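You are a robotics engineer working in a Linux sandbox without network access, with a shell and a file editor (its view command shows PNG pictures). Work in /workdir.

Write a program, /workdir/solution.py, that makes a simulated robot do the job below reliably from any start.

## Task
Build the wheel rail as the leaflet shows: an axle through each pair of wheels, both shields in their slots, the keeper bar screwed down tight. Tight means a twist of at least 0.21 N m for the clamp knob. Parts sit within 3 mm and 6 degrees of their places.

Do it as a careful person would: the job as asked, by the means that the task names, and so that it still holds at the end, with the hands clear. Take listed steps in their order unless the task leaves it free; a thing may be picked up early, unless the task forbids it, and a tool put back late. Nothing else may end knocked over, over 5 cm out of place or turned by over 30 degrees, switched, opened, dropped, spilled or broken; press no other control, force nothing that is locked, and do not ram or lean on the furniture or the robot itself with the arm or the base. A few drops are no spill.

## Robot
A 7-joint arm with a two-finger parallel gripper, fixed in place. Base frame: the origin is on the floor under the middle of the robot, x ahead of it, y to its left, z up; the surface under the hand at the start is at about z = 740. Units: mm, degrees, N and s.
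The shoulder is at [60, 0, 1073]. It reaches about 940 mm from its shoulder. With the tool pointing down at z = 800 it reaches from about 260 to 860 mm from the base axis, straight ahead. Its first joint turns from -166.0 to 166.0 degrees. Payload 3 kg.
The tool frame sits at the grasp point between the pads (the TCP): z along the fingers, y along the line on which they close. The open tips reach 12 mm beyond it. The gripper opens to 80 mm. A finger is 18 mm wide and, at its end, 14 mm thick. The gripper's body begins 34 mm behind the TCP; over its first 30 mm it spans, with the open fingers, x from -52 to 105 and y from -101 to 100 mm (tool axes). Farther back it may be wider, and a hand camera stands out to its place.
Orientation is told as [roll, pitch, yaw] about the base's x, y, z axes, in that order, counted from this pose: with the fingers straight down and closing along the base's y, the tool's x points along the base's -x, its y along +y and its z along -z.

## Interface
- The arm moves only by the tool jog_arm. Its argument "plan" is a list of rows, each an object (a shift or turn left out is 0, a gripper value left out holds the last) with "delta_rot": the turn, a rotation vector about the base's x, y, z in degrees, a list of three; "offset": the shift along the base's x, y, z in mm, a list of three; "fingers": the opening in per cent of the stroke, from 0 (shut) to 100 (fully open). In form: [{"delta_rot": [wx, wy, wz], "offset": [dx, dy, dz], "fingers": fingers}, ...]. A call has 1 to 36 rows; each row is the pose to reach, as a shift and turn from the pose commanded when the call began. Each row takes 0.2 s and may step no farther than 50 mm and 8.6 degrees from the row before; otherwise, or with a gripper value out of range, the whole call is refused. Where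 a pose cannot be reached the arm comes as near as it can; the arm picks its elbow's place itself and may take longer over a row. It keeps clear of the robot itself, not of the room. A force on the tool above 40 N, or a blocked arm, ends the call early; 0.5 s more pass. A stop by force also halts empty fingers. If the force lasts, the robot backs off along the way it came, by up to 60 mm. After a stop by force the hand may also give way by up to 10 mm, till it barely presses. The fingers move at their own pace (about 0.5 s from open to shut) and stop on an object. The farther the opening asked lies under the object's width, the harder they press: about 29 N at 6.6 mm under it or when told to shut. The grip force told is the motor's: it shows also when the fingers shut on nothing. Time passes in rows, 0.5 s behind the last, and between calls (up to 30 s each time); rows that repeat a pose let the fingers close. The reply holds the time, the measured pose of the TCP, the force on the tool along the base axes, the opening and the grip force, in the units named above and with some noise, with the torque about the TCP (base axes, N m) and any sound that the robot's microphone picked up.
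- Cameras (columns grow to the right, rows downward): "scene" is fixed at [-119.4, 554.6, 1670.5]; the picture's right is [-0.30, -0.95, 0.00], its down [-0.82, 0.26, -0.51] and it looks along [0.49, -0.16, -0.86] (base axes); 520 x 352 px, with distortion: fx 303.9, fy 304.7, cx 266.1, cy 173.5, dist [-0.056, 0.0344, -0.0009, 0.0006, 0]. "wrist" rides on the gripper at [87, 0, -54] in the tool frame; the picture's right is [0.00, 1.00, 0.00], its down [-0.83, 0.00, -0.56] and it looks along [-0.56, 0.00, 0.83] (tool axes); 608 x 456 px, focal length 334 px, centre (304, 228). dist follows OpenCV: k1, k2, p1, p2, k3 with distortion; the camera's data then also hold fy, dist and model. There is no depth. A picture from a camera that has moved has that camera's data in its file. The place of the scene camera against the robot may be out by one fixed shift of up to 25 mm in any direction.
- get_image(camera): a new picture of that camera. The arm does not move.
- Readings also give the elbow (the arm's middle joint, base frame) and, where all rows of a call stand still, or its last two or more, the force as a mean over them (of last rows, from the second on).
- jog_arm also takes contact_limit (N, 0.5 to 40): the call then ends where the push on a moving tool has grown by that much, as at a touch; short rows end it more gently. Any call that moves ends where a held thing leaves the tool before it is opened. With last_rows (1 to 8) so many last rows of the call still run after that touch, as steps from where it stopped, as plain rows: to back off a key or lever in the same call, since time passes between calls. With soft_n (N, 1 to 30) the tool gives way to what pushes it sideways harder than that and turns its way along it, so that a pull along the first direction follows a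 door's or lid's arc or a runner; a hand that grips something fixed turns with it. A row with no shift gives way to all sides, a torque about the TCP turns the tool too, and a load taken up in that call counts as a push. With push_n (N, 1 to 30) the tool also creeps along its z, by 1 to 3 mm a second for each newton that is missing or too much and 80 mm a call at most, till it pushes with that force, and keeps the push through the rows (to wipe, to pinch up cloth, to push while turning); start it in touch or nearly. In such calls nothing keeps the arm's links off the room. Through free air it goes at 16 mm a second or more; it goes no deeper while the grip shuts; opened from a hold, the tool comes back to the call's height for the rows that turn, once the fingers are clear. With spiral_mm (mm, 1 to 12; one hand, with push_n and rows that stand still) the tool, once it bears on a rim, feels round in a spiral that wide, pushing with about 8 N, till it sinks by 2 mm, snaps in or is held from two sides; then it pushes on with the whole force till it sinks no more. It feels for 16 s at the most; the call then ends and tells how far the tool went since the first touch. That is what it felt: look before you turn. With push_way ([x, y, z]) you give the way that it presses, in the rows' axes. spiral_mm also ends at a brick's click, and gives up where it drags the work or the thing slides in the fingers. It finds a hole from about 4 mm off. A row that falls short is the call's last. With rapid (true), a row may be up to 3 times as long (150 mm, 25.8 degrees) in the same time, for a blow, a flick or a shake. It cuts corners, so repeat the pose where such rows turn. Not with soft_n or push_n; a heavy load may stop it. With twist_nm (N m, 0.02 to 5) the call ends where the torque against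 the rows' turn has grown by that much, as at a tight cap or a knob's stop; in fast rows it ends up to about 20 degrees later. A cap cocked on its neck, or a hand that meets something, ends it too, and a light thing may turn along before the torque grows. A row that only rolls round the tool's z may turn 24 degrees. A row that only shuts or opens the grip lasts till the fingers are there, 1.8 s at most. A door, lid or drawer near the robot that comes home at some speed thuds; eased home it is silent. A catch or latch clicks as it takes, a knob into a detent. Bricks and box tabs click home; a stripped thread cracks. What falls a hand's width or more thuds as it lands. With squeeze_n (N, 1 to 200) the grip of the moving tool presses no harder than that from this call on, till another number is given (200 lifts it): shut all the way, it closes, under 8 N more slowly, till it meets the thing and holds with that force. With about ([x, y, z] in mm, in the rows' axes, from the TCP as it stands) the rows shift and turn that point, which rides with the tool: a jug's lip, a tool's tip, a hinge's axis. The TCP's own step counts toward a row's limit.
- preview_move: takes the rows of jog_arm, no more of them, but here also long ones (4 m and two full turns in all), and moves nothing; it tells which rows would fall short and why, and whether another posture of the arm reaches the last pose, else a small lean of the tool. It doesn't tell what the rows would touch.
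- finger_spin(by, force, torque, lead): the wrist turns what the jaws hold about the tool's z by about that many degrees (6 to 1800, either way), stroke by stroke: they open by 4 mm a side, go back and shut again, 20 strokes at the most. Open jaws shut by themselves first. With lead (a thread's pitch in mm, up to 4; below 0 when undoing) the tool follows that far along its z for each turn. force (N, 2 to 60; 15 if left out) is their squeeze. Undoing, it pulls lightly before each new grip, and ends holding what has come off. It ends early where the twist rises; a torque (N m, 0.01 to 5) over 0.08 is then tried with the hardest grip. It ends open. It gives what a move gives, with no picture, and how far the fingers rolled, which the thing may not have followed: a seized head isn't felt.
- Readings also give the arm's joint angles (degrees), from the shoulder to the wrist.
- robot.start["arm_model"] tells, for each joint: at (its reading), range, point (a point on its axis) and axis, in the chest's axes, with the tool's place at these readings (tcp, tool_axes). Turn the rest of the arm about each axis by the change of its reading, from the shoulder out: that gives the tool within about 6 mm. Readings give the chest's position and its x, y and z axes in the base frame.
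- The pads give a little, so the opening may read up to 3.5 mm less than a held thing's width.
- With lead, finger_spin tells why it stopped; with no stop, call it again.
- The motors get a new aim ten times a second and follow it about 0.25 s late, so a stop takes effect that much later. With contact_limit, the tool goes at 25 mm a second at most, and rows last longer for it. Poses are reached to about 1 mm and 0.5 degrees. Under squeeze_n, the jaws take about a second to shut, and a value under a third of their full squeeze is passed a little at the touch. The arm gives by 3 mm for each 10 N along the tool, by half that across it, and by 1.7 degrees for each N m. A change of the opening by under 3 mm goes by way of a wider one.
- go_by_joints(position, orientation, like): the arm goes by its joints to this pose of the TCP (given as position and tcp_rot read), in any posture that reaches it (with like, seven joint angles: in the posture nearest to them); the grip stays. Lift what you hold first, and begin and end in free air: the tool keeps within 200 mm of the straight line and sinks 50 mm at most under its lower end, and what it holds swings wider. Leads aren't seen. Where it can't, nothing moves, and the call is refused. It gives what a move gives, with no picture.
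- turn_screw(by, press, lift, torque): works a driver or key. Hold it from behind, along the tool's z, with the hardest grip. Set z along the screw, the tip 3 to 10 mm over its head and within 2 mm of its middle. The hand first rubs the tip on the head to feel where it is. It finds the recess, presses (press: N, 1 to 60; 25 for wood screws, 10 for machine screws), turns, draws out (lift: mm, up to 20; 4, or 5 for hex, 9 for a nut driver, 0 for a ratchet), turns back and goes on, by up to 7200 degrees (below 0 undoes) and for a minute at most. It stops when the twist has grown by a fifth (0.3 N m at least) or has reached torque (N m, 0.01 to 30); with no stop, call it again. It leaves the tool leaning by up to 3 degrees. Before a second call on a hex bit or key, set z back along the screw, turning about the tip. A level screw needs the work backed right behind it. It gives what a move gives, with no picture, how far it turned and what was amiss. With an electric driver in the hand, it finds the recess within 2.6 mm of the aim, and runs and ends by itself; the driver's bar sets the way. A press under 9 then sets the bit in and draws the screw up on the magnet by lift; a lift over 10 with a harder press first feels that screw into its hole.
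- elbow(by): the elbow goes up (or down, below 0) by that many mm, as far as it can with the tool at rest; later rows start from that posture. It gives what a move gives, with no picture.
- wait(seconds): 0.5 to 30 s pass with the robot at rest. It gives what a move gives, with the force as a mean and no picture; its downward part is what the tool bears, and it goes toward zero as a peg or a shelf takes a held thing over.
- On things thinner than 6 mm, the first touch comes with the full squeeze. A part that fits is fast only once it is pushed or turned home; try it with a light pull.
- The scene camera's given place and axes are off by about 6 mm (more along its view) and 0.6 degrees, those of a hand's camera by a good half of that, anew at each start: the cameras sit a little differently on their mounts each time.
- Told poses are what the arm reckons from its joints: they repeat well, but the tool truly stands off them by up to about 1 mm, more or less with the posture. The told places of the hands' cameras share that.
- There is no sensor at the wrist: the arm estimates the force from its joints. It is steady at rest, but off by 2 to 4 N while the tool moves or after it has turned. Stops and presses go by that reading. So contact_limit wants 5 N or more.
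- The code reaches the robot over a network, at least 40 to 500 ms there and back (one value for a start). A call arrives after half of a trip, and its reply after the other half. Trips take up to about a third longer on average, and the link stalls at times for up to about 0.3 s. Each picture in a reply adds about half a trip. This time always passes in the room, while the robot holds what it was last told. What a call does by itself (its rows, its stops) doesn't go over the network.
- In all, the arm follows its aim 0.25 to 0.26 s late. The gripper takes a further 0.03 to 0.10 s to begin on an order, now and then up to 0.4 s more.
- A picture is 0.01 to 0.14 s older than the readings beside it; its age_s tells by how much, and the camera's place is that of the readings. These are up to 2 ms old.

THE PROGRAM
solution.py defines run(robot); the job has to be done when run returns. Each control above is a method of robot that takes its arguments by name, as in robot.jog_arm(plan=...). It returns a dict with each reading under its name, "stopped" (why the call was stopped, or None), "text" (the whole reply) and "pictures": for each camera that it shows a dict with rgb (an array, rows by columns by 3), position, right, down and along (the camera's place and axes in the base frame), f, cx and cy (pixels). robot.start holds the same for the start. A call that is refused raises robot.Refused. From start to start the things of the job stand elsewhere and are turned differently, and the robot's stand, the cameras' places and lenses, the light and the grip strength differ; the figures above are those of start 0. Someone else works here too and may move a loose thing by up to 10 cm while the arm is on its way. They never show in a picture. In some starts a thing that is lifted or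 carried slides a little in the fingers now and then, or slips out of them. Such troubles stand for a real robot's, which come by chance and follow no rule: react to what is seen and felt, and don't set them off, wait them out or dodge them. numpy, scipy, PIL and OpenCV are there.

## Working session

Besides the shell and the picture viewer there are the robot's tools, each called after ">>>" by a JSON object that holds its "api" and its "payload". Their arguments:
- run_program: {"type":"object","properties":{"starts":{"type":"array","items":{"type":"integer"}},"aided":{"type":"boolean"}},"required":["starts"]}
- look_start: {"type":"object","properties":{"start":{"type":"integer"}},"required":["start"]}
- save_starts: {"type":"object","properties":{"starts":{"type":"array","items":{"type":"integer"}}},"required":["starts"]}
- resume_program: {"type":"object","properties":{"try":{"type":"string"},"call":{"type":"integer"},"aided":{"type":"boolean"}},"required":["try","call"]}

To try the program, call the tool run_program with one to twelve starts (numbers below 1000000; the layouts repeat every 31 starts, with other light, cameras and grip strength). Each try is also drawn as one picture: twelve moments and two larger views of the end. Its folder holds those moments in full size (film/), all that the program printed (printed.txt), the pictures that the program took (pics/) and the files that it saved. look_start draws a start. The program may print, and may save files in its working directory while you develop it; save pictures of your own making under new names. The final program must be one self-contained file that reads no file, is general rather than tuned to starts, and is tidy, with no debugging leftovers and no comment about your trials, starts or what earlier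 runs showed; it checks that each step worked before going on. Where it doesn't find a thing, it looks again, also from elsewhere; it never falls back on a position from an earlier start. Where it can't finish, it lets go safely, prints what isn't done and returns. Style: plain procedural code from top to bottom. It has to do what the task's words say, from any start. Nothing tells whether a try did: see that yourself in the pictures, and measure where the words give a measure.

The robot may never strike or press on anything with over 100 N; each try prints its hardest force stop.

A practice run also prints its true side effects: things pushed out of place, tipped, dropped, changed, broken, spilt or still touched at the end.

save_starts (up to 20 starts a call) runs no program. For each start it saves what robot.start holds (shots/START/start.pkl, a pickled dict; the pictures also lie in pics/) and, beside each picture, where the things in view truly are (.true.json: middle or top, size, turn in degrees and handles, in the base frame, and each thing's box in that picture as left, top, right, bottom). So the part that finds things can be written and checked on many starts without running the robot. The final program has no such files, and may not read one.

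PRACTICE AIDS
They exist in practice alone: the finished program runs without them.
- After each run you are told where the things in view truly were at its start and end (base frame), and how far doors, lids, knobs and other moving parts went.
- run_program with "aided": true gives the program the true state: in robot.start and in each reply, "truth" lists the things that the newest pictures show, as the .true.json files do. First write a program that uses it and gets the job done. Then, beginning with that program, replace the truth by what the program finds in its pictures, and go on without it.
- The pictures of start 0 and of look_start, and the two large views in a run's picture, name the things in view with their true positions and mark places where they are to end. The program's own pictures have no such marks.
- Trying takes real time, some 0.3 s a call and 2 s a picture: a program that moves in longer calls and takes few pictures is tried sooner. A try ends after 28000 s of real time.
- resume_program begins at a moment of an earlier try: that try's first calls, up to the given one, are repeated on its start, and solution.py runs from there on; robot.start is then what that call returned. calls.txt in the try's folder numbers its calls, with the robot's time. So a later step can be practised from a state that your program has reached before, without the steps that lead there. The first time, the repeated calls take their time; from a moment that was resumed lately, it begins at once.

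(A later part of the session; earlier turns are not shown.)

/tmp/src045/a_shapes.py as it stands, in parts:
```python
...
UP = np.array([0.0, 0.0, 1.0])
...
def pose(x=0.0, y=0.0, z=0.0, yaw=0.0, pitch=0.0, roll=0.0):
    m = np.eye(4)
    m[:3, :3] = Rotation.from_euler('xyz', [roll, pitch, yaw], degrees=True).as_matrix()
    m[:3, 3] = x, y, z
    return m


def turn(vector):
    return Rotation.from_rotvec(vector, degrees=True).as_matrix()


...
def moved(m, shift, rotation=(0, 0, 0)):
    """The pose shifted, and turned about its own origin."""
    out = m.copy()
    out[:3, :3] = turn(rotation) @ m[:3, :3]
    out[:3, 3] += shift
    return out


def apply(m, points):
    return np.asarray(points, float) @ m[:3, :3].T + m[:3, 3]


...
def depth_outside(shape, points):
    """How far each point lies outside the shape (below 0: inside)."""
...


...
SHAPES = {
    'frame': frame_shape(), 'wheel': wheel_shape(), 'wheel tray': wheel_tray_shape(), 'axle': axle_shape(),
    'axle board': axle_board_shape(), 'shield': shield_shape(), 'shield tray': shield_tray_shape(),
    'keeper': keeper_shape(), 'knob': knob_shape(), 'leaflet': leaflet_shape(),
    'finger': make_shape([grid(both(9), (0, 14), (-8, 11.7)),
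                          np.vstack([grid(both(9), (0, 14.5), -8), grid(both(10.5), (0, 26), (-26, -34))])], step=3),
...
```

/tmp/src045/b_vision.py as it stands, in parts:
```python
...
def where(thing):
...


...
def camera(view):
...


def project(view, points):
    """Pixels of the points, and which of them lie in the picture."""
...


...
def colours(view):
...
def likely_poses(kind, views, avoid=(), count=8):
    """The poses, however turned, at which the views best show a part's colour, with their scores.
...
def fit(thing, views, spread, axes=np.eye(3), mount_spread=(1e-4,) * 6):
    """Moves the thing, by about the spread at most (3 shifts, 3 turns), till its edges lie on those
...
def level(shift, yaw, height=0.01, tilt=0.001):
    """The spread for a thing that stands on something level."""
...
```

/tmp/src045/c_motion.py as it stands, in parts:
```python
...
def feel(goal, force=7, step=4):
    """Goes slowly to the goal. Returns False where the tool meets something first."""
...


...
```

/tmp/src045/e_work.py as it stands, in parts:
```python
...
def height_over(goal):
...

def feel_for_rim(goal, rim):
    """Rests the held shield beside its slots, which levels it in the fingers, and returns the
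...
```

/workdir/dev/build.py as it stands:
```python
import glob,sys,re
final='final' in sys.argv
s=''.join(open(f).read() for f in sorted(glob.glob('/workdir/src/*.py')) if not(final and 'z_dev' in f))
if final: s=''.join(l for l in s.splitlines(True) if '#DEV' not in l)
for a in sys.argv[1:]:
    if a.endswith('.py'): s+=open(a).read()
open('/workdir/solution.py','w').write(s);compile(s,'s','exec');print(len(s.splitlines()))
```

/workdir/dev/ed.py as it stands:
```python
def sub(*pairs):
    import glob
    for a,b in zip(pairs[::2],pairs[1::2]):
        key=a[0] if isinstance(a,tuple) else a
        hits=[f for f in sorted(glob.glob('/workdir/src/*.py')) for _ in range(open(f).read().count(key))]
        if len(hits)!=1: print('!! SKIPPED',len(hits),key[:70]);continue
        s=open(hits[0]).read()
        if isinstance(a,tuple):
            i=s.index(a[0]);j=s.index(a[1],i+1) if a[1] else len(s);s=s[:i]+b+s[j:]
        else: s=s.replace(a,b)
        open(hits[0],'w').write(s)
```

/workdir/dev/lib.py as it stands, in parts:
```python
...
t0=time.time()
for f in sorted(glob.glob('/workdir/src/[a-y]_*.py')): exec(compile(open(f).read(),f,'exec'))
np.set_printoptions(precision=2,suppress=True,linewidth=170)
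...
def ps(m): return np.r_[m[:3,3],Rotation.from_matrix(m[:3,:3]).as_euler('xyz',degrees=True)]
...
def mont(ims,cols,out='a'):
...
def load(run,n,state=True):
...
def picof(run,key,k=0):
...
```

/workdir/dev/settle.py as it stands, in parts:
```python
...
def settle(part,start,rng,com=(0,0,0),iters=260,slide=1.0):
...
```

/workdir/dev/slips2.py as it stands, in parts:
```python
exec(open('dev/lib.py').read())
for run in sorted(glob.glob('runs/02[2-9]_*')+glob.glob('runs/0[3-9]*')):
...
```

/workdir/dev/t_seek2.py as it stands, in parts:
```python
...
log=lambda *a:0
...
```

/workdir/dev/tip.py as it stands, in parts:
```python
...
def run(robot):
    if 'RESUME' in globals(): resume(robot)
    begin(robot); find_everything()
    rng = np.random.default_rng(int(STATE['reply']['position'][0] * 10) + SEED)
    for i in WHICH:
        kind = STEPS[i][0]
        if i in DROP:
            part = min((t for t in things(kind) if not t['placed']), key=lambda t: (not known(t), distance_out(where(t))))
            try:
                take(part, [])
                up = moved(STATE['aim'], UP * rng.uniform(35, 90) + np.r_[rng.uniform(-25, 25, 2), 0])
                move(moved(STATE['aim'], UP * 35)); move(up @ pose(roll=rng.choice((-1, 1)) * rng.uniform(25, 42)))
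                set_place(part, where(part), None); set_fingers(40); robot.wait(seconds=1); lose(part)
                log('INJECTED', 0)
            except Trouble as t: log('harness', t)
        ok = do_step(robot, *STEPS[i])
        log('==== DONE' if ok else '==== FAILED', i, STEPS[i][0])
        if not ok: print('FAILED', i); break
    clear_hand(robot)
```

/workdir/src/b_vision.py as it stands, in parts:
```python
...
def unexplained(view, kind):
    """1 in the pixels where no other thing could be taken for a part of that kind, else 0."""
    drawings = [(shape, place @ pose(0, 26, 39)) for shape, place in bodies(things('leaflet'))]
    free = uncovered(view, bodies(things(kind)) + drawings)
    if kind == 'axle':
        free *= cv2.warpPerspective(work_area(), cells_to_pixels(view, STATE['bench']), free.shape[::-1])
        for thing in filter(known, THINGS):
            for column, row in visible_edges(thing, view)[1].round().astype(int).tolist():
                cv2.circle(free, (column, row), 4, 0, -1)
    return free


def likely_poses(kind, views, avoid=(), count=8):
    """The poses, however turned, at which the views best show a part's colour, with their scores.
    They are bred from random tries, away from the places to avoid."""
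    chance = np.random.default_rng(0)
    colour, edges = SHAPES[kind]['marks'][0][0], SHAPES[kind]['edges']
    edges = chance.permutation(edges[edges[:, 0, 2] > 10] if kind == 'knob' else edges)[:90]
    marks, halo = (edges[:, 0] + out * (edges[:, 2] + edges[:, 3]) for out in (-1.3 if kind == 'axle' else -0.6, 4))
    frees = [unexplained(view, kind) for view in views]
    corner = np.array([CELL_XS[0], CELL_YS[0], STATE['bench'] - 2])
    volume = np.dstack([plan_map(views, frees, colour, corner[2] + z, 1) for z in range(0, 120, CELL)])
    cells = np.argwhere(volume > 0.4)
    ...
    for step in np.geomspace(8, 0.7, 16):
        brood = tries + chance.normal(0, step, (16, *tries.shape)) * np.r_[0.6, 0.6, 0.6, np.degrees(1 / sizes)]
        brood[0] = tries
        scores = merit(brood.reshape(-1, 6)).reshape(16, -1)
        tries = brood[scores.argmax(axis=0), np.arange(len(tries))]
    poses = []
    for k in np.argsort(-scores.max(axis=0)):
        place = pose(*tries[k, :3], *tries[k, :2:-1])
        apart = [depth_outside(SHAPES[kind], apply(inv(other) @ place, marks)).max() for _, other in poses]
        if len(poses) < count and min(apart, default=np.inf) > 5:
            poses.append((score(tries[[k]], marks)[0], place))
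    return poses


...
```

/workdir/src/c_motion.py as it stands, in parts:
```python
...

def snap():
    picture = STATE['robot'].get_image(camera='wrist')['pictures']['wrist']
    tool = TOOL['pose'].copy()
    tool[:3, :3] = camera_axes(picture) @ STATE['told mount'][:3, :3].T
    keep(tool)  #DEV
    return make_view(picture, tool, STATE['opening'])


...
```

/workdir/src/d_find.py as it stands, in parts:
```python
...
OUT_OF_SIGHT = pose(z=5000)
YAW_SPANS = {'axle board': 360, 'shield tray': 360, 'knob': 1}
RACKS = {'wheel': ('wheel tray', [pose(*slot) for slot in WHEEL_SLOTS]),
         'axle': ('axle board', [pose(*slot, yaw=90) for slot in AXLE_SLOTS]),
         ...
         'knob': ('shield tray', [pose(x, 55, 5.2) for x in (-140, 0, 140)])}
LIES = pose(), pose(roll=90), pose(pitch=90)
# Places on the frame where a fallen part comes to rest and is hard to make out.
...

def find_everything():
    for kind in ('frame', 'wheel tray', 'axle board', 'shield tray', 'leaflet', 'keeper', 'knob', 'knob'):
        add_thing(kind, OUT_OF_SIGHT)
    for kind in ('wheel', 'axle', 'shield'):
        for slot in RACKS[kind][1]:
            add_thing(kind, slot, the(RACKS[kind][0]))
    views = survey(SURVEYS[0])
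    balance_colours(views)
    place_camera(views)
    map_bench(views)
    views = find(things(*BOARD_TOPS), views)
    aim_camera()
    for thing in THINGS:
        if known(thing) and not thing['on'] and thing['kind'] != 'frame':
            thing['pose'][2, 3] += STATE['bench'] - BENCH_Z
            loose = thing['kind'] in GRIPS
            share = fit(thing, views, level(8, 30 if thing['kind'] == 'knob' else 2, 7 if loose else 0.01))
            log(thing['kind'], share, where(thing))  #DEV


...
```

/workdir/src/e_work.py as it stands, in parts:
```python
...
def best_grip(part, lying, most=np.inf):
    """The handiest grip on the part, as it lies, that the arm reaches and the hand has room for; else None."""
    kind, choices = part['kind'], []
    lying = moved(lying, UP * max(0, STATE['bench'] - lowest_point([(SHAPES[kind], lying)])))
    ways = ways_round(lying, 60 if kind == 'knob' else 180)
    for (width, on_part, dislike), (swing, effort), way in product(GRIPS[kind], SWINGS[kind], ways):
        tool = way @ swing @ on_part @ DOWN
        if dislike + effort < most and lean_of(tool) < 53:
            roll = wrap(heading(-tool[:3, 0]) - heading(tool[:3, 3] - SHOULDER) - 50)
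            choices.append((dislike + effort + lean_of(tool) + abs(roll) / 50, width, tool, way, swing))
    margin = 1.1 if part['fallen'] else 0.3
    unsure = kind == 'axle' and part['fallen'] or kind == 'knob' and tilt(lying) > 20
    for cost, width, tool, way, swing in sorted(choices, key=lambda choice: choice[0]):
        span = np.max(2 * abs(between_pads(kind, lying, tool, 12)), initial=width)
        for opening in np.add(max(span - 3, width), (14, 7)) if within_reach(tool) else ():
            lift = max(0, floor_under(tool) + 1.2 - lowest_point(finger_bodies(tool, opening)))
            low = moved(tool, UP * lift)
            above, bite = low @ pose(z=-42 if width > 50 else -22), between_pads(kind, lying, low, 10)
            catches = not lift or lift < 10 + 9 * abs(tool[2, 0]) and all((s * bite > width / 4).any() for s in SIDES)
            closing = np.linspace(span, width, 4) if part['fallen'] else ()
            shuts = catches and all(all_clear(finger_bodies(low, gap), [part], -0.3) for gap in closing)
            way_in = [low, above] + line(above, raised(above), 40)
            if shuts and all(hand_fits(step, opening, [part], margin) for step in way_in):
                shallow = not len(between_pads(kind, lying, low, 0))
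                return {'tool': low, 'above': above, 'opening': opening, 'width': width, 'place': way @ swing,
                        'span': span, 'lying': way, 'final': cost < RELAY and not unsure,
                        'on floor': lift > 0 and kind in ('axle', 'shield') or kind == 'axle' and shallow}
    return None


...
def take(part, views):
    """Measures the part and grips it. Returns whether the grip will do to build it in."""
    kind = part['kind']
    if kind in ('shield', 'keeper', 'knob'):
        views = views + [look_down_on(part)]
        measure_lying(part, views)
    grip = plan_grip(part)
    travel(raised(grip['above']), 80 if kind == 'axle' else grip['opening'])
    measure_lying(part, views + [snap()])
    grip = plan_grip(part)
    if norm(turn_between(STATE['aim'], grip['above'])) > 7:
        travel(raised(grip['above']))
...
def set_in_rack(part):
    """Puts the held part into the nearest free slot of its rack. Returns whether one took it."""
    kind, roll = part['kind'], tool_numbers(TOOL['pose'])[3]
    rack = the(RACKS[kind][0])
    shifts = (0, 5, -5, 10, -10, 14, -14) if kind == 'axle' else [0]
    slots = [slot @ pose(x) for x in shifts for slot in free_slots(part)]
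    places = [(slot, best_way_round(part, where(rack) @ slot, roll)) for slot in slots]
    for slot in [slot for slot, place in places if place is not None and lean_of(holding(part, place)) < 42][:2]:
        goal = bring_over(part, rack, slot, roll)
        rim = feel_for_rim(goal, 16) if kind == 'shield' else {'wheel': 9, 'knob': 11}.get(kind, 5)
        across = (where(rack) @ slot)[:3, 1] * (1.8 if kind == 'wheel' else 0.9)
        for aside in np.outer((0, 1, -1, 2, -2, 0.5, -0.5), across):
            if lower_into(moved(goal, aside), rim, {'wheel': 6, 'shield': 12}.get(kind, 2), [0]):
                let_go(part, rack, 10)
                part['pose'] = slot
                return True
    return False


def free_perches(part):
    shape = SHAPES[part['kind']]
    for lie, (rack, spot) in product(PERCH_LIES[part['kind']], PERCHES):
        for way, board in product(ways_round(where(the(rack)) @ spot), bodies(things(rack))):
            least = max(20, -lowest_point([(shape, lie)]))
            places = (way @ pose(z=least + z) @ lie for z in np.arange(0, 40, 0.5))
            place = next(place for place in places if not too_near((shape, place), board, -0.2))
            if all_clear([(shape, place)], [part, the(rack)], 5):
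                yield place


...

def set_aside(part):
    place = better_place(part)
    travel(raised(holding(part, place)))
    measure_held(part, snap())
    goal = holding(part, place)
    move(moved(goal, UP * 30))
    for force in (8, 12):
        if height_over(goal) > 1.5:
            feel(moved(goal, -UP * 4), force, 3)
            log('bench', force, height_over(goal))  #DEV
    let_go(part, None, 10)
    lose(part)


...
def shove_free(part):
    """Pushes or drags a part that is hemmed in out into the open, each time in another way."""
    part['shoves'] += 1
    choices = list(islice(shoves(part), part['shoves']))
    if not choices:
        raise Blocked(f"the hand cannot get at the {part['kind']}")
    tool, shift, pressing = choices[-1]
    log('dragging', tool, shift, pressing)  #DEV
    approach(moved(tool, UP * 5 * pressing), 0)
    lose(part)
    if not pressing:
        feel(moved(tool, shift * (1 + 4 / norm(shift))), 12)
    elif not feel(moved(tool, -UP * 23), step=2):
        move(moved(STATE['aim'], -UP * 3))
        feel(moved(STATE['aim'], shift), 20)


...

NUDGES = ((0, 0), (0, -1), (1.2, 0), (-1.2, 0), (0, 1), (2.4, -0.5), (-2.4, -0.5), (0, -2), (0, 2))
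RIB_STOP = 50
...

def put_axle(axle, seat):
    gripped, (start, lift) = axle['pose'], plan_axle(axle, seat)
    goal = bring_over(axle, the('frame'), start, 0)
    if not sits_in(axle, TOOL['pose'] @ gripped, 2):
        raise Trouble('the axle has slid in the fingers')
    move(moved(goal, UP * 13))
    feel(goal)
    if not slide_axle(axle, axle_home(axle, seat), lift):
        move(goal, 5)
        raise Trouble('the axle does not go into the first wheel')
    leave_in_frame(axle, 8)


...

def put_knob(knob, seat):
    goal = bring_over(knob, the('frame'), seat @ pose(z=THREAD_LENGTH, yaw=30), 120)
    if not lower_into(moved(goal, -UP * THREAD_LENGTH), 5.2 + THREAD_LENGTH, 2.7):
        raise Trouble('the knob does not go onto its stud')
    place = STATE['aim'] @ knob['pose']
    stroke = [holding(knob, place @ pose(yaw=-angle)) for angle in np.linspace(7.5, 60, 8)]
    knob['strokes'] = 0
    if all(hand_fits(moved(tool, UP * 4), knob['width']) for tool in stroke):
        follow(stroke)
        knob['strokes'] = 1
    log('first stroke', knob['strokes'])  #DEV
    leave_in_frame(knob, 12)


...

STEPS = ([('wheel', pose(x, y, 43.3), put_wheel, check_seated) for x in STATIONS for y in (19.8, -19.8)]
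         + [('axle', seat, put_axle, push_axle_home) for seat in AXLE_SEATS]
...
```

```bash
cd /workdir && cat > /tmp/e.py <<'E'
exec(open('dev/ed.py').read())
sub("    elif not feel(moved(tool, -UP * 23), step=2):\n", "    elif not feel(moved(tool, -UP * 23), step=2) and abs(height_over(tool)) < 4:\n",
"""        rim = feel_for_rim(goal, 16) if kind == 'shield' else {'wheel': 9, 'knob': 11}.get(kind, 5)
""", """        rim = feel_for_rim(goal, 16) if kind == 'shield' else 20
""",
"rim, {'wheel': 6, 'shield': 12}.get(kind, 2), [0]):", "rim, {'knob': 11, 'shield': 12}.get(kind, 17), [0]):")
E
python /tmp/e.py; awk '$1>=548 && $1<=700' runs/045_start0/log.txt | grep "pic\|fallen\|TROUBLE" | awk '$2!="fallen" || $4>0.4' | cut -c1-120 | tr '\n' ';' | cut -c1-3000
cat > /tmp/t5.py <<'E'
exec(open('dev/lib.py').read())
run='045_start0';n0=picof(run,'INJECTED',3);n1=picof(run,'nowhere');ims=[]
for n in range(n0+1,n1+1):
    v=load(run,n);px,ok=project(v,[[469,333,744]])
    if ok[0]:
        im=cv2.resize(np.ascontiguousarray(v['rgb'][:,:,::-1]).astype('B'),None,fx=1,fy=1);x,y=px[0].astype(int)
        im=cv2.copyMakeBorder(im,100,100,120,120,0)[y:y+200,x:x+240][::-1,::-1].copy();cv2.putText(im,str(n),(3,15),0,.5,(255,255,255));ims.append(im)
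mont(ims[:12],6)
E
python /tmp/t5.py
```

```text
555 TROUBLE the axle has slipped out of the fingers [562.0 311.3 882.1 -179.9 0.10 -131.8] 0.00;555   pic 66;558   pic 67;562   pic 68;565   pic 69;565 fallen axle 0.75 0.33 37 False [527.5 452.1 790.9 -0.00 0.11 -40.6];565 fallen axle 0.49 0.00 50 False [531.7 447.3 793.7 0.00 -4.05 140.5];565 fallen axle 0.71 0.00 40 False [529.5 450.4 790.8 0.00 -0.63 -40.7];565 fallen axle 0.64 0.33 50 False [542.1 439.6 790.7 0.00 -0.19 139.6];565 fallen axle 0.50 0.22 59 False [530.3 445.7 802.4 -0.00 -1.38 139.8];565 fallen axle 0.70 0.00 39 False [535.0 445.6 790.9 0.00 1.34 139.0];565 fallen axle 0.41 0.80 0 True [412.4 509.9 792.4 0.00 0.94 49.2];565 fallen axle 0.54 0.67 0 True [419.3 517.8 791.6 0.00 1.84 47.9];565 fallen axle 0.50 0.00 64 False [515.6 459.1 800.2 -0.00 1.20 -40.4];565 fallen axle 0.45 0.29 60 False [524.1 451.2 801.8 0.00 -0.51 139.6];577   pic 70;580   pic 71;584   pic 72;584 fallen axle 0.81 0.33 39 False [526.8 452.2 790.2 0.00 0.05 139.4];584 fallen axle 0.73 0.00 40 False [532.1 447.5 790.9 0.00 1.21 139.4];584 fallen axle 0.78 0.00 40 False [528.9 450.3 790.8 -0.00 -1.01 -40.5];584 fallen axle 0.80 0.00 39 False [522.7 455.6 790.4 0.00 -0.07 -40.5];584 fallen axle 0.78 0.33 41 False [533.7 446.3 790.2 0.00 0.48 139.4];584 fallen axle 0.70 0.00 39 False [520.4 457.7 789.5 0.00 -2.67 -40.6];584 fallen axle 0.75 0.00 37 False [521.5 456.8 790.2 0.00 1.45 -40.0];584 fallen axle 0.74 0.33 39 False [533.6 446.3 790.4 0.00 0.02 139.5];584 fallen axle 0.63 0.00 8 False [528.8 451.1 784.7 0.00 -0.25 137.9];593   pic 73;597   pic 74;600   pic 75;604   pic 76;607   pic 77;616   pic 78;619   pic 79;622   pic 80;622 fallen axle 0.73 0.33 39 False [536.4 443.3 791.5 0.00 1.60 139.3];622 fallen axle 0.73 0.33 40 False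 [528.2 450.4 791.5 -0.00 -0.09 -40.6];622 fallen axle 0.81 0.00 42 False [520.1 457.5 790.4 0.00 0.34 -40.3];622 fallen axle 0.75 0.00 49 False [538.9 441.3 791.0 0.00 1.30 139.2];622 fallen axle 0.70 0.33 34 False [525.4 453.3 789.5 0.00 3.54 -39.7];622 fallen axle 0.79 0.00 42 False [531.9 447.3 790.5 0.00 -0.67 -40.5];622 fallen axle 0.71 0.00 50 False [539.0 441.1 791.4 0.00 1.41 139.3];622 fallen axle 0.69 0.33 34 False [527.7 451.2 790.4 0.00 -4.87 140.5];622 fallen axle 0.50 0.17 51 False [529.5 447.0 797.6 0.00 0.26 139.5];636   pic 81;640   pic 82;643   pic 83;643 fallen axle 0.59 0.50 32 True [492.1 457.0 785.9 0.00 0.17 -130.4];658   pic 84;661   pic 85;665   pic 86;665 fallen axle 0.98 0.00 0 False [520.8 491.2 751.9 -0.00 0.24 139.7];665 fallen axle 0.52 0.40 36 False [489.7 453.7 787.9 0.00 -0.08 -130.8];665 fallen axle 0.59 0.62 4 False [519.4 497.6 752.3 0.00 0.21 139.6];665 fallen axle 0.60 0.25 2 True [559.6 462.8 755.5 -0.00 -0.00 -40.3];665 fallen axle 0.64 0.25 2 True [559.6 462.8 755.5 0.00 -0.00 -40.3];665 fallen axle 0.56 0.25 4 True [526.0 491.3 755.5 0.00 0.00 139.6];665 fallen axle 0.62 0.62 3 True [518.2 497.9 755.5 0.00 0.00 139.6];675   pic 87;679   pic 88;683   pic 89;686   pic 90;690   pic 91;693 
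```

View /workdir/view/a.png

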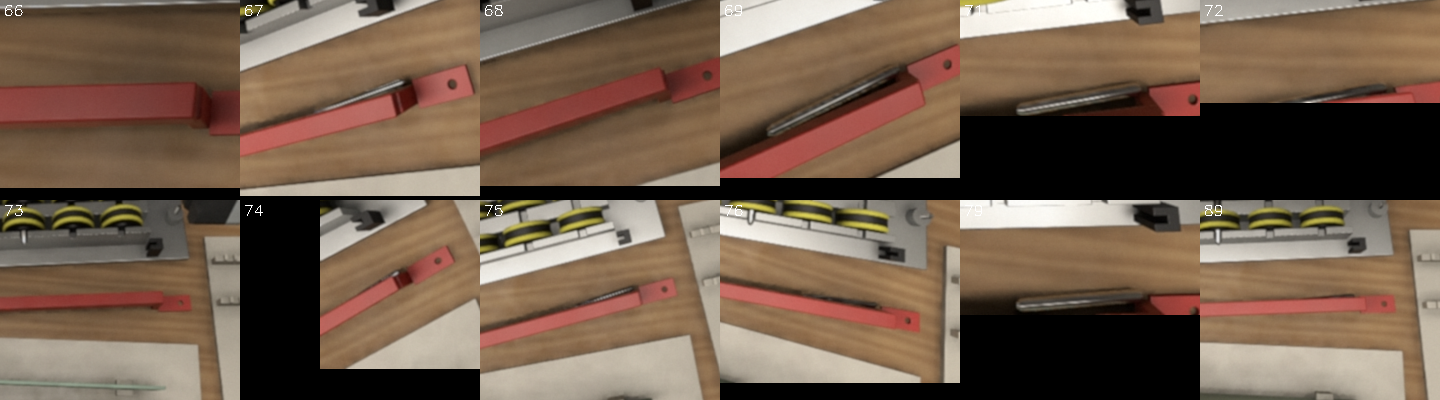

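```bash
cd /workdir && cat dev/t_seek2.py; cat > /tmp/t6.py <<'E'
exec(open('dev/lib.py').read())
run='045_start0'
for ns in ((67,68,69),range(67,73),range(67,78)):
    vs=[load(run,n) for n in ns];load(run,ns[-1])
    print([(round(s,2),ps(p)[[0,1,2,5]].round().tolist()) for s,p in likely_poses('axle',vs)])
E
python /tmp/t6.py | sed 's/np.float..//g;s/\.0//g'
cat > /tmp/e.py <<'E'
exec(open('dev/ed.py').read())
sub("""        apart = [depth_outside(SHAPES[kind], apply(inv(other) @ place, marks)).max() for _, other in poses]
""","""        apart = [np.percentile(depth_outside(SHAPES[kind], apply(inv(other) @ place, marks)),
                               60 if kind == 'axle' else 100) for _, other in poses]
""")
E
python /tmp/e.py; python /tmp/t6.py| sed 's/np.float..//g;s/\.0//g'
```

```text
exec(open('dev/lib.py').read())
import re
cases=[]
for run in sorted(glob.glob('runs/02[2-9]_*')+glob.glob('runs/0[3-9]*')):
    if not os.path.exists(run+'/log.txt'): continue
    pics=[]
    for l in open(run+'/log.txt'):
        m=re.search(r'pic (\d+)',l)
        if m: pics.append(int(m[1]))
        m=re.search(r'sought (\w+) True \[(.*)\]',l)
        if m:
            v=list(map(float,m[2].split()))
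            if (not cases or norm(np.subtract(cases[-1][3][:3],v[:3]))>25) and v[0]<950: cases.append((run[5:],pics[-3:],m[1],v))
cases+=[('023_start11',[59,60,61],'axle',[447,437,763,0,0,0]),('030_start1',[73,74,75],'shield',[375,398,742,90,0,-45]),('030_start2',[71,72,73],'shield',[449,364,742,90,0,-40]),
('030_start7',[61,62,63],'axle',[597,328,744,0,0,19]),('030_start7',[53,54,55],'axle',[590,325,744,0,0,7]),('030_start12',[58,59,60],'axle',[830,358,744,0,0,-133]),('030_start15',[43,44,45],'axle',[687,361,744,0,0,-125])]
cases=[c for c in cases if c[0]!='036_start5' or c[2]!='knob']+[('036_start5',[176,177,178],'knob',[402,332,758,90,0,0]),('036_start5',[152,153,154],'knob',[490,480,790,0,0,0])]
cases=[c for c in cases if c[2] in sys.argv[1:]]
log=lambda *a:0
out=[]
for k,(run,ns,kind,v) in enumerate(cases):
    try: vs=[load(run,n) for n in ns]; full(run,ns[-1])
    except Exception as e: continue
    part=min([t for t in things(kind) if not t['placed']],key=lambda t:(not t['lost'] and not t['fallen'],norm(where(t)[:3,3]-v[:3])));lose(part);part['on']=None;part['pose']=OUT_OF_SIGHT
    t=time.time();ok=locate_fallen(part,vs,[]); d=norm(where(part)[:3,3]-v[:3])
    out.append(int(d) if ok else -1)
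    if not ok or d>3: print(run,ns[-1],kind,sum(project(w,[v[:3]])[1][0] for w in vs),np.round(v).astype(int),ps(where(part)).round().astype(int) if ok else None)
print(out,round(time.time()-t,1))
[((0.61), [525, 449, 799, -40]), ((0.6), [532, 443, 798, 139]), ((0.59), [521, 454, 794, -43]), ((0.56), [524, 444, 805, -40]), ((0.56), [533, 438, 804, 138]), ((0.57), [529, 448, 793, 137]), ((0.55), [517, 454, 799, -43]), ((0.53), [539, 438, 796, 139])]
[((0.6), [525, 449, 798, -41]), ((0.59), [531, 443, 799, 139]), ((0.53), [484, 484, 800, 140]), ((0.54), [523, 454, 792, -40]), ((0.52), [525, 444, 805, -41]), ((0.55), [533, 445, 794, 143]), ((0.51), [535, 445, 791, 139]), ((0.47), [559, 491, 740, 138])]
[((0.6), [525, 448, 799, -40]), ((0.58), [531, 440, 801, 139]), ((0.55), [483, 483, 800, 139]), ((0.56), [537, 438, 797, 140]), ((0.54), [534, 443, 794, 139]), ((0.53), [475, 490, 801, -42]), ((0.54), [520, 454, 795, -42]), ((0.46), [552, 496, 740, -42])]
[((0.61), [525, 449, 799, -40]), ((0.55), [521, 456, 790, -41]), ((0.54), [525, 443, 807, -42]), ((0.49), [487, 482, 798, 138]), ((0.59), [497, 481, 788, 122]), ((0.48), [507, 411, 799, 138]), ((0.47), [525, 463, 782, 140]), ((0.49), [522, 490, 761, -57])]
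[((0.6), [525, 449, 798, -41]), ((0.53), [484, 484, 800, 140]), ((0.51), [535, 445, 791, 139]), ((0.47), [559, 491, 740, 138]), ((0.49), [486, 492, 798, 126]), ((0.49), [521, 463, 783, -41]), ((0.45), [507, 532, 741, 147]), ((0.58), [493, 486, 785, 123])]
[((0.6), [525, 448, 799, -40]), ((0.55), [483, 483, 800, 139]), ((0.46), [552, 496, 740, -42]), ((0.5), [528, 451, 789, 139]), ((0.6), [493, 486, 783, 122]), ((0.51), [512, 480, 769, -40]), ((0.5), [522, 488, 760, -57]), ((0.47), [507, 410, 798, 139])]
```

```bash
cd /workdir && cat > /tmp/e.py <<'E'
exec(open('dev/ed.py').read())
sub("""free.shape[::-1])
""","""free.shape[::-1])
        free *= ~colours(view)['red']
""")
E
(OMP_NUM_THREADS=1 timeout 560 python dev/t_seek2.py axle > /tmp/seekA.txt &) ; sleep 8; python /tmp/e.py; python /tmp/t6.py| sed 's/np.float..//g;s/\.0//g'; sleep 500; tail -25 /tmp/seekA.txt | cut -c1-700
```

```text
[((0.61), [525, 448, 799, -41]), ((0.56), [522, 456, 790, -40]), ((0.48), [468, 338, 746, 140]), ((0.49), [487, 481, 799, 137]), ((0.48), [506, 412, 799, 139]), ((0.59), [493, 487, 785, 116]), ((0.47), [522, 492, 758, -53]), ((0.46), [496, 426, 790, -40])]
[((0.6), [525, 449, 798, -41]), ((0.54), [483, 483, 801, 139]), ((0.52), [528, 452, 790, 138]), ((0.47), [559, 491, 740, 138]), ((0.47), [471, 335, 743, 140]), ((0.49), [486, 492, 799, 125]), ((0.45), [507, 533, 741, 147]), ((0.48), [517, 466, 783, -41])]
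[((0.61), [525, 448, 798, -41]), ((0.55), [470, 335, 743, 140]), ((0.55), [483, 484, 800, 140]), ((0.5), [467, 338, 753, 140]), ((0.47), [553, 496, 739, -42]), ((0.51), [523, 456, 789, -41]), ((0.5), [521, 488, 760, -57]), ((0.48), [507, 410, 798, 140])]
```

```bash
cd /workdir && pkill -f t_seek2; sed 's#/workdir/src/#/tmp/src045/#' dev/lib.py > /tmp/lib045.py; sed "s#dev/lib.py#/tmp/lib045.py#" dev/t_seek2.py > /tmp/t_seek_old.py; OMP_NUM_THREADS=1 python -u /tmp/t_seek_old.py axle > /tmp/seekO.txt & OMP_NUM_THREADS=1 python -u dev/t_seek2.py axle > /tmp/seekB.txt; wait; tail -1 /tmp/seekO.txt; tail -1 /tmp/seekB.txt; diff /tmp/seekO.txt /tmp/seekB.txt | grep start | cut -c1-120
```

```text
Still running in the background as job /tmp/bash_jobs.1000/63bb3c3a498f (pid 15890).
```

```bash
cd /workdir && for r in runs/041_* runs/039_*; do echo -n "${r#runs/}: "; grep "turned\|released" $r/log.txt | awk '$2=="turned"{s=$3;o=$5;t=$6} $2=="released"{printf "strokes %s open %s torque %.2f (%.2f) | ", s,o,t,t-$3}'; echo; done
```

```text
041_start146: strokes 38 open 27.50 torque 0.46 (0.62) | strokes 38 open 27.80 torque 0.52 (0.38) | 
041_start147: strokes 38 open 28.10 torque 0.22 (0.25) | strokes 38 open 28.10 torque 0.22 (0.30) | 
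041_start148: strokes 38 open 28.00 torque 0.64 (0.60) | strokes 38 open 27.60 torque 0.50 (0.49) | 
041_start149: strokes 38 open 28.10 torque 0.29 (0.45) | strokes 38 open 27.90 torque 0.18 (0.23) | 
041_start150: strokes 38 open 28.10 torque 0.34 (0.32) | strokes 38 open 28.20 torque 0.64 (0.49) | 
041_start151: strokes 38 open 28.10 torque 0.41 (0.40) | strokes 38 open 28.10 torque 0.35 (0.51) | 
041_start152: strokes 38 open 26.60 torque 0.84 (0.84) | strokes 38 open 26.60 torque 0.87 (0.78) | 
041_start153: strokes 38 open 28.10 torque 0.32 (0.21) | strokes 38 open 28.10 torque 0.47 (0.46) | 
041_start154: strokes 37 open 27.40 torque 0.41 (0.46) | strokes 37 open 27.10 torque 0.48 (0.52) | 
041_start155: 
039_start124: 
039_start126: strokes 37 open 27.50 torque 0.12 (0.05) | strokes 37 open 27.40 torque 0.28 (0.23) | 
039_start128: strokes 38 open 27.80 torque 0.66 (0.71) | strokes 38 open 28.10 torque 0.46 (0.44) | 
039_start129: strokes 38 open 27.90 torque 0.46 (0.47) | strokes 38 open 28.10 torque 0.46 (0.35) | 
039_start134: strokes 38 open 27.20 torque 0.50 (0.51) | strokes 38 open 27.20 torque 0.69 (0.70) | 
039_start136: strokes 37 open 26.40 torque 0.58 (0.62) | strokes 38 open 28.60 torque 0.17 (0.42) | 
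039_start137: strokes 37 open 27.60 torque 0.41 (0.44) | strokes 37 open 27.30 torque 0.49 (0.34) | 
039_start138: strokes 38 open 28.20 torque 0.27 (0.44) | strokes 38 open 28.20 torque 0.43 (0.36) | 
039_start140: strokes 38 open 28.10 torque 0.24 (0.33) | strokes 38 open 28.10 torque 0.55 (0.51) | 
039_start141: strokes 38 open 27.50 torque 0.31 (0.48) | strokes 38 open 27.70 torque 0.45 (0.64) | 
039_start142: 
039_start145: strokes 38 open 28.00 torque 0.10 (0.28) | strokes 38 open 28.00 torque 0.44 (0.42) | 
```

```bash
cd /workdir && cat /tmp/bash_jobs.1000/63bb3c3a498f/stdout; for r in runs/0{35,39,41,44,45}_*; do grep -B1 -m1 "gripped wheel" $r/log.txt | head -1 | sed 's/.*\] \(.* .* .*\) \[.*/\1/' | awk '{printf "%s ",$3}'; done
```

```text
[0, 0, 0, 0, 0, 0, 0, 0, 1, 1, 0, 2, 10, 7, 0, 0, 0, 0, 1, 0, 0, -1, 0, 0, 1, 1, 0, -1, 45, -1, 1, 2, 0, 1, 0, 1, 1, 0, 2, 1, 0, 2, 6, 1, 0, 0, 2, 1, 0, 0, -1, 8, 0, 0, 4, 0, -1, 0, 0, 0, 15, 1, 6, 0, 0, 2, 0, 2, 0, 4, 0, 0, 0, 2, -1, 0, 0, 0, -1, 1, 1, 0, 0, 0, 0, 0, 0, 156, 64, 0, 0, 0, 0, 0, 1, 0, 0, 0, 0, 0, 0, 0, 0, 0, 0, -1, 0, 0, 0, 0, 0, 0, 0, 0, 0, 13, 1, 0, 0, 13, -1, -1, -1, 0, 0, 1, -1, 4, 1, 1, -1, 2] 5.1
[0, 0, 0, 0, 0, 0, 104, 0, 2, 1, 0, 2, 10, 8, 0, 0, 0, 0, 1, 0, 0, -1, 0, 0, 0, 0, 0, 8, -1, -1, 1, 0, -1, 1, 0, 0, 0, 0, 28, 1, 0, 1, 0, 1, 0, 0, 11, 1, 0, 0, 1, 0, 0, 0, 4, 0, -1, 0, 0, 0, 15, 0, 3, 2, 0, 0, 0, 0, 0, 4, 0, 0, 0, 2, -1, 0, 0, -1, -1, -1, -1, 0, -1, -1, 0, 0, 0, 156, 64, 0, 6, 0, 2, 0, 0, 0, 0, 0, 0, 0, 0, 0, 0, 0, 0, -1, 0, 0, 0, 0, 0, 0, 0, 0, 0, 13, 1, 0, 0, 46, -1, -1, -1, 0, 0, 52, 3, 4, 1, 1, -1, 2] 5.4
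< 030_start7 55 axle 3 [ 593  322  753    0  -18 -169] [ 592  325  743    0    0 -173]
< 030_start8 45 axle 3 [580 351 749   0  -6  32] [581 346 744   0   0  29]
> 023_start24 144 axle 3 [362 430 744   0   2 -38] [258 445 749   0   0 -43]
> 030_start7 55 axle 3 [ 593  322  753    0  -18 -169] [591 326 744   0  -2   6]
> 030_start8 45 axle 3 [580 351 749   0  -6  32] [ 581  346  743    0    0 -151]
< 034_start1 88 axle 3 [769 239 757   0  -1 130] None
< 034_start1 97 axle 3 [788 217 763   0   5 126] [810 177 756   0   5 -53]
> 034_start1 88 axle 3 [769 239 757   0  -1 130] [762 236 752   0   0 130]
> 034_start1 97 axle 3 [788 217 763   0   5 126] None
< 034_start9 96 axle 3 [ 749 -338  750    0    0   71] [ 755 -340  752    0    0 -109]
< 036_start26 84 axle 3 [ 747  203  755    0  -19 -134] None
< 036_start5 61 axle 3 [649 248 744   0   0  39] [649 248 752   0   9  39]
> 034_start15 92 axle 3 [503 472 753   0 -10  55] None
> 034_start3 99 axle 3 [559 211 753   0   1 120] [ 536  222  765    0    0 -135]
> 036_start22 84 axle 3 [750 164 753   0   0 -42] [745 173 757   0   6 -38]
< 038_start23 19 axle 3 [342 568 774   0 -26  47] [333 558 768   0 -25  47]
< 038_start25 76 axle 3 [324 544 756   0  -2  36] [327 548 752   0  -1  33]
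> 038_start23 19 axle 3 [342 568 774   0 -26  47] [ 333  558  767    0   27 -133]
> 038_start25 76 axle 3 [324 544 756   0  -2  36] [323 545 753   0  -6  34]
> 040_start126 111 axle 3 [787 192 761   0 -16 174] None
> 040_start128 45 axle 3 [628 287 750   0  -9  26] None
> 040_start128 60 axle 3 [672 284 747   0  -6  -9] None
> 040_start128 81 axle 3 [724 222 764   0 -17  17] None
> 040_start128 93 axle 3 [649 283 752   0 -10  21] None
> 040_start138 42 axle 3 [707 302 744   0   0  39] [706 296 747   0  -1  43]
< 045_start26 119 axle 2 [418 291 759   0   1 132] [426 287 748   0   0 -48]
> 045_start26 119 axle 2 [418 291 759   0   1 132] [450 260 746   0   0 -49]
< 045_start8 123 axle 3 [492 524 756   0   0 123] None
> 045_start8 110 axle 3 [525 472 756   0   0 124] [495 516 756   0   0 -56]
> 045_start8 123 axle 3 [492 524 756   0   0 123] [494 521 756   0   0 123]
39.60 19.90 44.10 35.00 34.80 21.10 23.10 25.60 26.30 39.80 25.10 21.70 32.20 23.90 37.40 32.10 42.30 27.80 23.90 34.10 34.60 42.30 22.10 32.00 41.80 32.50 42.90 31.10 32.30 37.10 44.10 36.30 24.90 24.10 41.00 45.10 34.20 23.20 43.70 39.50 29.20 39.00 29.00 19.60 24.40 24.30 
```

```bash
cd /workdir && cat > /tmp/e.py <<'E'
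exec(open('dev/ed.py').read())
sub("60 if kind == 'axle' else 100) for _, other in poses]","100 if len(poses) < 8 else 20) for _, other in poses]",
"def likely_poses(kind, views, avoid=(), count=8):","def likely_poses(kind, views, avoid=(), count=11):")
E
python /tmp/e.py; (OMP_NUM_THREADS=1 python -u dev/t_seek2.py axle > /tmp/seekB.txt &)
cat > dev/torque.py <<'E'
import glob,re,sys,numpy as np,os
rows=[]
for r in sorted(sum([glob.glob('runs/'+a+'_*') for a in sys.argv[1:]],[])):
    if not os.path.exists(r+'/log.txt'): continue
    T=[];prev=''
    for l in open(r+'/log.txt'):
        w=l.split()
        if len(w)>1 and w[1]=='turned':
            g=float(re.search(r'\] (\S+) (\S+) (\S+) \[',prev)[3]);T.append((int(w[2]),int(w[3]),float(w[4]),float(w[5]),g))
        if len(w)>1 and w[1]=='released' and len(T)>6:
            a=np.array(T);rows.append((a[:-3,4].mean(),a[-1,0],a[-1,1],a[-2,2]-np.median(a[:,2]),a[-1,2]-np.median(a[:,2]),a[:-3,3].mean(),a[:-3,3].std(),a[-2,3],a[-1,3],a[-1,4]));T=[]
        prev=l
a=np.array(sorted(rows));np.set_printoptions(precision=2,suppress=True,linewidth=150)
print('n grip strokes angle open-1 open base sd tq-1 tq gripend')
for lo,hi in ((0,22),(22,25),(25,30),(30,35),(35,40),(40,50)):
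    b=a[(a[:,0]>=lo)&(a[:,0]<hi)]
    if len(b): print(len(b),b.mean(0),'se',round(b[:,8].std()/np.sqrt(len(b)),2))
E
python dev/torque.py '02[2-9]' '03*' '04*'; grep -B1 "turned" runs/041_start147/log.txt | head -24 | cut -c1-150
```

```text
581     . 3  [321.5 666.1 796.0] [0.36 0.21 0.07] [-0.01 0.17 -0.14] [-2.6, 0.1, 1.0] -0.01 24.80 32.80 [62, 50, 8, 84, -8, 46, -74] 
581 turned 32 20 24.80 -0.01
582     . 3  [321.4 666.1 795.9] [0.26 0.21 -0.03] [0.03 0.02 0.16] [-2.9, 0.1, -2.6] -0.02 24.80 33.10 [64, 50, 4, 84, -5, 45, -56] 
582 turned 32 40 24.80 -0.02
584     . 3  [321.4 666.1 795.9] [0.26 0.21 -0.03] [0.04 0.01 0.16] [-1.1, -1.2, -1.0] -0.23 24.80 33.10 [68, 50, 0, 84, 0, 45, -38] 
584 turned 32 60 24.80 -0.23
--
588     . 3  [321.2 665.8 796.3] [0.06 -0.09 0.53] [-0.03 -0.05 -0.04] [-2.5, -2.7, 1.2] -0.10 24.80 33.20 [62, 50, 7, 84, -8, 46, -74] 
588 turned 33 20 24.80 -0.10
589     . 3  [321.1 665.8 796.2] [-0.04 -0.09 0.43] [-0.05 -0.04 -0.14] [-1.7, -3.0, 1.3] 0.00 24.80 33.50 [65, 50, 4, 84, -4, 45, -56] 
589 turned 33 40 24.80 0.00
590     . 3  [321.1 665.8 796.2] [-0.04 -0.09 0.43] [-0.06 -0.02 -0.14] [-2.1, -2.2, 1.2] -0.09 24.80 33.30 [67, 50, 0, 84, 0, 45, -38] 
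590 turned 33 60 24.80 -0.09
--
594     . 3  [321.2 666.0 795.4] [0.06 0.11 -0.20] [-0.03 -0.05 -0.14] [-0.7, 2.5, -0.6] 0.00 24.80 32.90 [62, 50, 7, 84, -8, 45, -74] 
594 turned 34 20 24.80 0.00
596     . 3  [321.2 665.9 795.4] [0.06 0.01 -0.20] [-0.13 -0.10 -0.24] [-0.9, 0.1, 1.1] -0.06 24.80 32.90 [65, 50, 4, 84, -4, 45, -55] 
596 turned 34 40 24.80 -0.06
597     . 3  [321.1 665.9 795.3] [-0.04 0.01 -0.30] [-0.09 0.08 0.26] [-2.3, -3.6, 1.3] 0.03 24.80 32.80 [67, 50, 0, 84, -1, 45, -38] 
597 turned 34 60 24.80 0.03
--
601     . 3  [321.0 665.9 795.5] [-0.14 0.01 0.07] [0.16 0.06 -0.24] [-3.8, 0.0, -0.7] -0.10 24.80 32.80 [61, 50, 8, 84, -8, 45, -73] 
601 turned 35 20 24.80 -0.10
602     . 3  [321.0 665.9 795.5] [-0.14 0.01 0.07] [0.17 0.00 0.06] [-1.4, -0.2, -1.4] -0.07 24.80 33.00 [64, 50, 5, 84, -5, 45, -55] Traceback (most recent call last):
  File "/workdir/dev/torque.py", line 9, in <module>
    g=float(re.search(r'\] (\S+) (\S+) (\S+) \[',prev)[3]);T.append((int(w[2]),int(w[3]),float(w[4]),float(w[5]),g))
ValueError: could not convert string to float: '-0.42]'
```

```bash
cd /workdir && sed -i 's/(\\S+) (\\S+) (\\S+) /([-.0-9]+) ([.0-9]+) ([.0-9]+) /' dev/torque.py && python dev/torque.py '02[2-9]' '03*' '04*'
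```

```text
n grip strokes angle open-1 open base sd tq-1 tq gripend
11 [20.89 37.   60.    0.19  3.33 -0.04  0.06  0.36  0.17 20.93] se 0.03
16 [23.68 37.   60.    0.02  2.95  0.01  0.08  0.46  0.29 23.71] se 0.03
26 [27.11 37.27 49.23  0.21  2.55 -0.03  0.08  0.43  0.37 27.03] se 0.04
22 [32.5  37.91 23.64  0.1   3.14 -0.01  0.08  0.65  0.39 32.53] se 0.03
20 [36.77 38.   21.    0.06  3.14 -0.01  0.09  0.75  0.44 36.68] se 0.03
19 [42.15 38.   21.05  0.03  2.79 -0.04  0.09  0.69  0.56 42.19] se 0.04
```

```bash
cd /workdir && grep -l "crack" runs/*/log.txt | wc -l; python dev/build.py final; cat > dev/lint.py <<'E'
import ast,re
s=open('/workdir/solution.py').read();t=ast.parse(s)
for i,l in enumerate(s.splitlines(),1):
    if len(l)>120 or l!=l.rstrip() or re.search(r'\b(log|trace|keep)\(|globals|DEV|open\(|truth',l.replace('np.log','')): print('line',i,len(l),l[:100])
loads=[n.id for n in ast.walk(t) if isinstance(n,ast.Name) and isinstance(n.ctx,ast.Load)]
import builtins
stores={n.id for n in ast.walk(t) if isinstance(n,ast.Name) and not isinstance(n.ctx,ast.Load)}|{n.name for n in ast.walk(t) if isinstance(n,(ast.FunctionDef,ast.ClassDef,ast.ExceptHandler))}|{n.arg for n in ast.walk(t) if isinstance(n,ast.arg)}|{(n.asname or n.name) for n in ast.walk(t) if isinstance(n,ast.alias)}
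print('undefined',set(loads)-stores-set(dir(builtins)));print('never loaded',stores-set(loads))
for f in ast.walk(t):
    if isinstance(f,ast.FunctionDef):
        st={n.id for n in ast.walk(f) if isinstance(n,ast.Name) and isinstance(n.ctx,ast.Store)}|{a.arg for a in f.args.args}
        ld={n.id for n in ast.walk(f) if isinstance(n,ast.Name) and isinstance(n.ctx,ast.Load)}
        if st-ld-{'_'}: print('unused in',f.name,st-ld-{'_'})
keys=re.findall(r"'([a-z ]+)'",s)
from collections import Counter
print([k for k,c in Counter(keys).items() if c==1])
E
python dev/lint.py
```

```text
0
1855
undefined set()
never loaded {None, '_', 'run'}
unused in find_everything {'share'}
['cx', 'cy', 'offset', 'stopped', 'left the tool', 'out of reach', 'the fingers met something on the way down', 'right', 'down', 'a place to look at is out of reach', 'scene', 's place on the hand by the open fingers', 'nearest', 'the camera does not show the fingers', 'the frame does not show where it was seen', 'the shield does not meet the posts', 'the wheel does not go into its cradle', 'the shield does not go into its slots', 'the keeper does not go over the studs', 'there is no room beside the frame to push the axle in', 'the axle has slid in the fingers', 'the axle does not go into the first wheel', 'the axle does not go into the second wheel', 'the axle does not go home', 'the knob does not go onto its stud', 'the knob does not get tight']
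```

```bash
cd /workdir && cat > /tmp/e.py <<'E'
exec(open('dev/ed.py').read())
sub("""            share = fit(thing, views, level(8, 30 if thing['kind'] == 'knob' else 2, 7 if loose else 0.01))
            log(thing['kind'], share, where(thing))  #DEV
""","""            fit(thing, views, level(8, 30 if thing['kind'] == 'knob' else 2, 7 if loose else 0.01))
""",
"YAW_SPANS = {", "# The turn after which a thing looks the same again, where that is not half a turn.\nYAW_SPANS = {",
"RACKS = {'wheel'", "# For each part: the rack on which it can stand ready, and its slots there.\nRACKS = {'wheel'",
"LIES = pose(), pose(roll=90), pose(pitch=90)", "# How a part can rest on something flat: upright, or on one of its sides.\nLIES = pose(), pose(roll=90), pose(pitch=90)",
'''    """The handiest grip on the part, as it lies, that the arm reaches and the hand has room for; else None."""
''','''    """The handiest grip on the part, as it lies, that the arm reaches and the hand has room for; else None.
    Where the fingertips would meet the floor the grip is lifted, as long as both pads still catch the part."""
''',
'''    """Measures the part and grips it. Returns whether the grip will do to build it in."""
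''','''    """Measures the part and grips it. Returns whether the grip will do to build it in.
    A part that is gripped askew is lifted so that it can swing into line; if it does not, it counts as wedged."""
''',
'''    They are bred from random tries, away from the places to avoid."""''','''    They are bred from random poses, away from the places to avoid; the last few lie well apart from the rest."""''',
"NUDGES = (", "# Shifts sideways and upwards for an axle that catches, and how far from its seat the fingers meet the outer rib.\nNUDGES = (",
"def free_perches(part):\n", 'def free_perches(part):\n    """Poses in which the long part rests on a perch, clear of all else."""\n',
"def set_aside(part):\n", 'def set_aside(part):\n    """Lays the held part down gently; it is looked for again afterwards, as it may settle."""\n',
"def put_knob(knob, seat):\n", 'def put_knob(knob, seat):\n    """Sets the knob on its stud and starts the thread with a sixth of a turn."""\n',
"def put_axle(axle, seat):\n", 'def put_axle(axle, seat):\n    """Slides the axle in from the side, through the first wheel of its pair."""\n',
"STEPS = ([", "# In the leaflet's order: the part, its seat in the frame, how it is put there, and how that is finished or checked.\nSTEPS = ([",
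"def find_everything():\n", 'def find_everything():\n    """Looks over the bench, calibrates the wrist camera, and finds the frame, the racks and the loose parts."""\n',
"def snap():\n", 'def snap():\n    """A new view from the wrist camera."""\n')
E
python /tmp/e.py; python dev/build.py final; python dev/lint.py | head -5; sleep 400; tail -1 /tmp/seekB.txt | cut -c1-600
```

```text
1868
undefined set()
never loaded {None, '_', 'run'}
['cx', 'cy', 'offset', 'stopped', 'left the tool', 'out of reach', 'the fingers met something on the way down', 'right', 'down', 'a place to look at is out of reach', 'scene', 's place on the hand by the open fingers', 'nearest', 'the camera does not show the fingers', 'the frame does not show where it was seen', 'the shield does not meet the posts', 'the wheel does not go into its cradle', 'the shield does not go into its slots', 'the keeper does not go over the studs', 'there is no room beside the frame to push the axle in', 'the axle has slid in the fingers', 'the axle does not go into the first wheel', 'the axle does not go into the second wheel', 'the axle does not go home', 'the knob does not go onto its stud', 'the knob does not get tight']
040_start126 120 axle 3 [ 575  378  793    0    0 -128] None
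```

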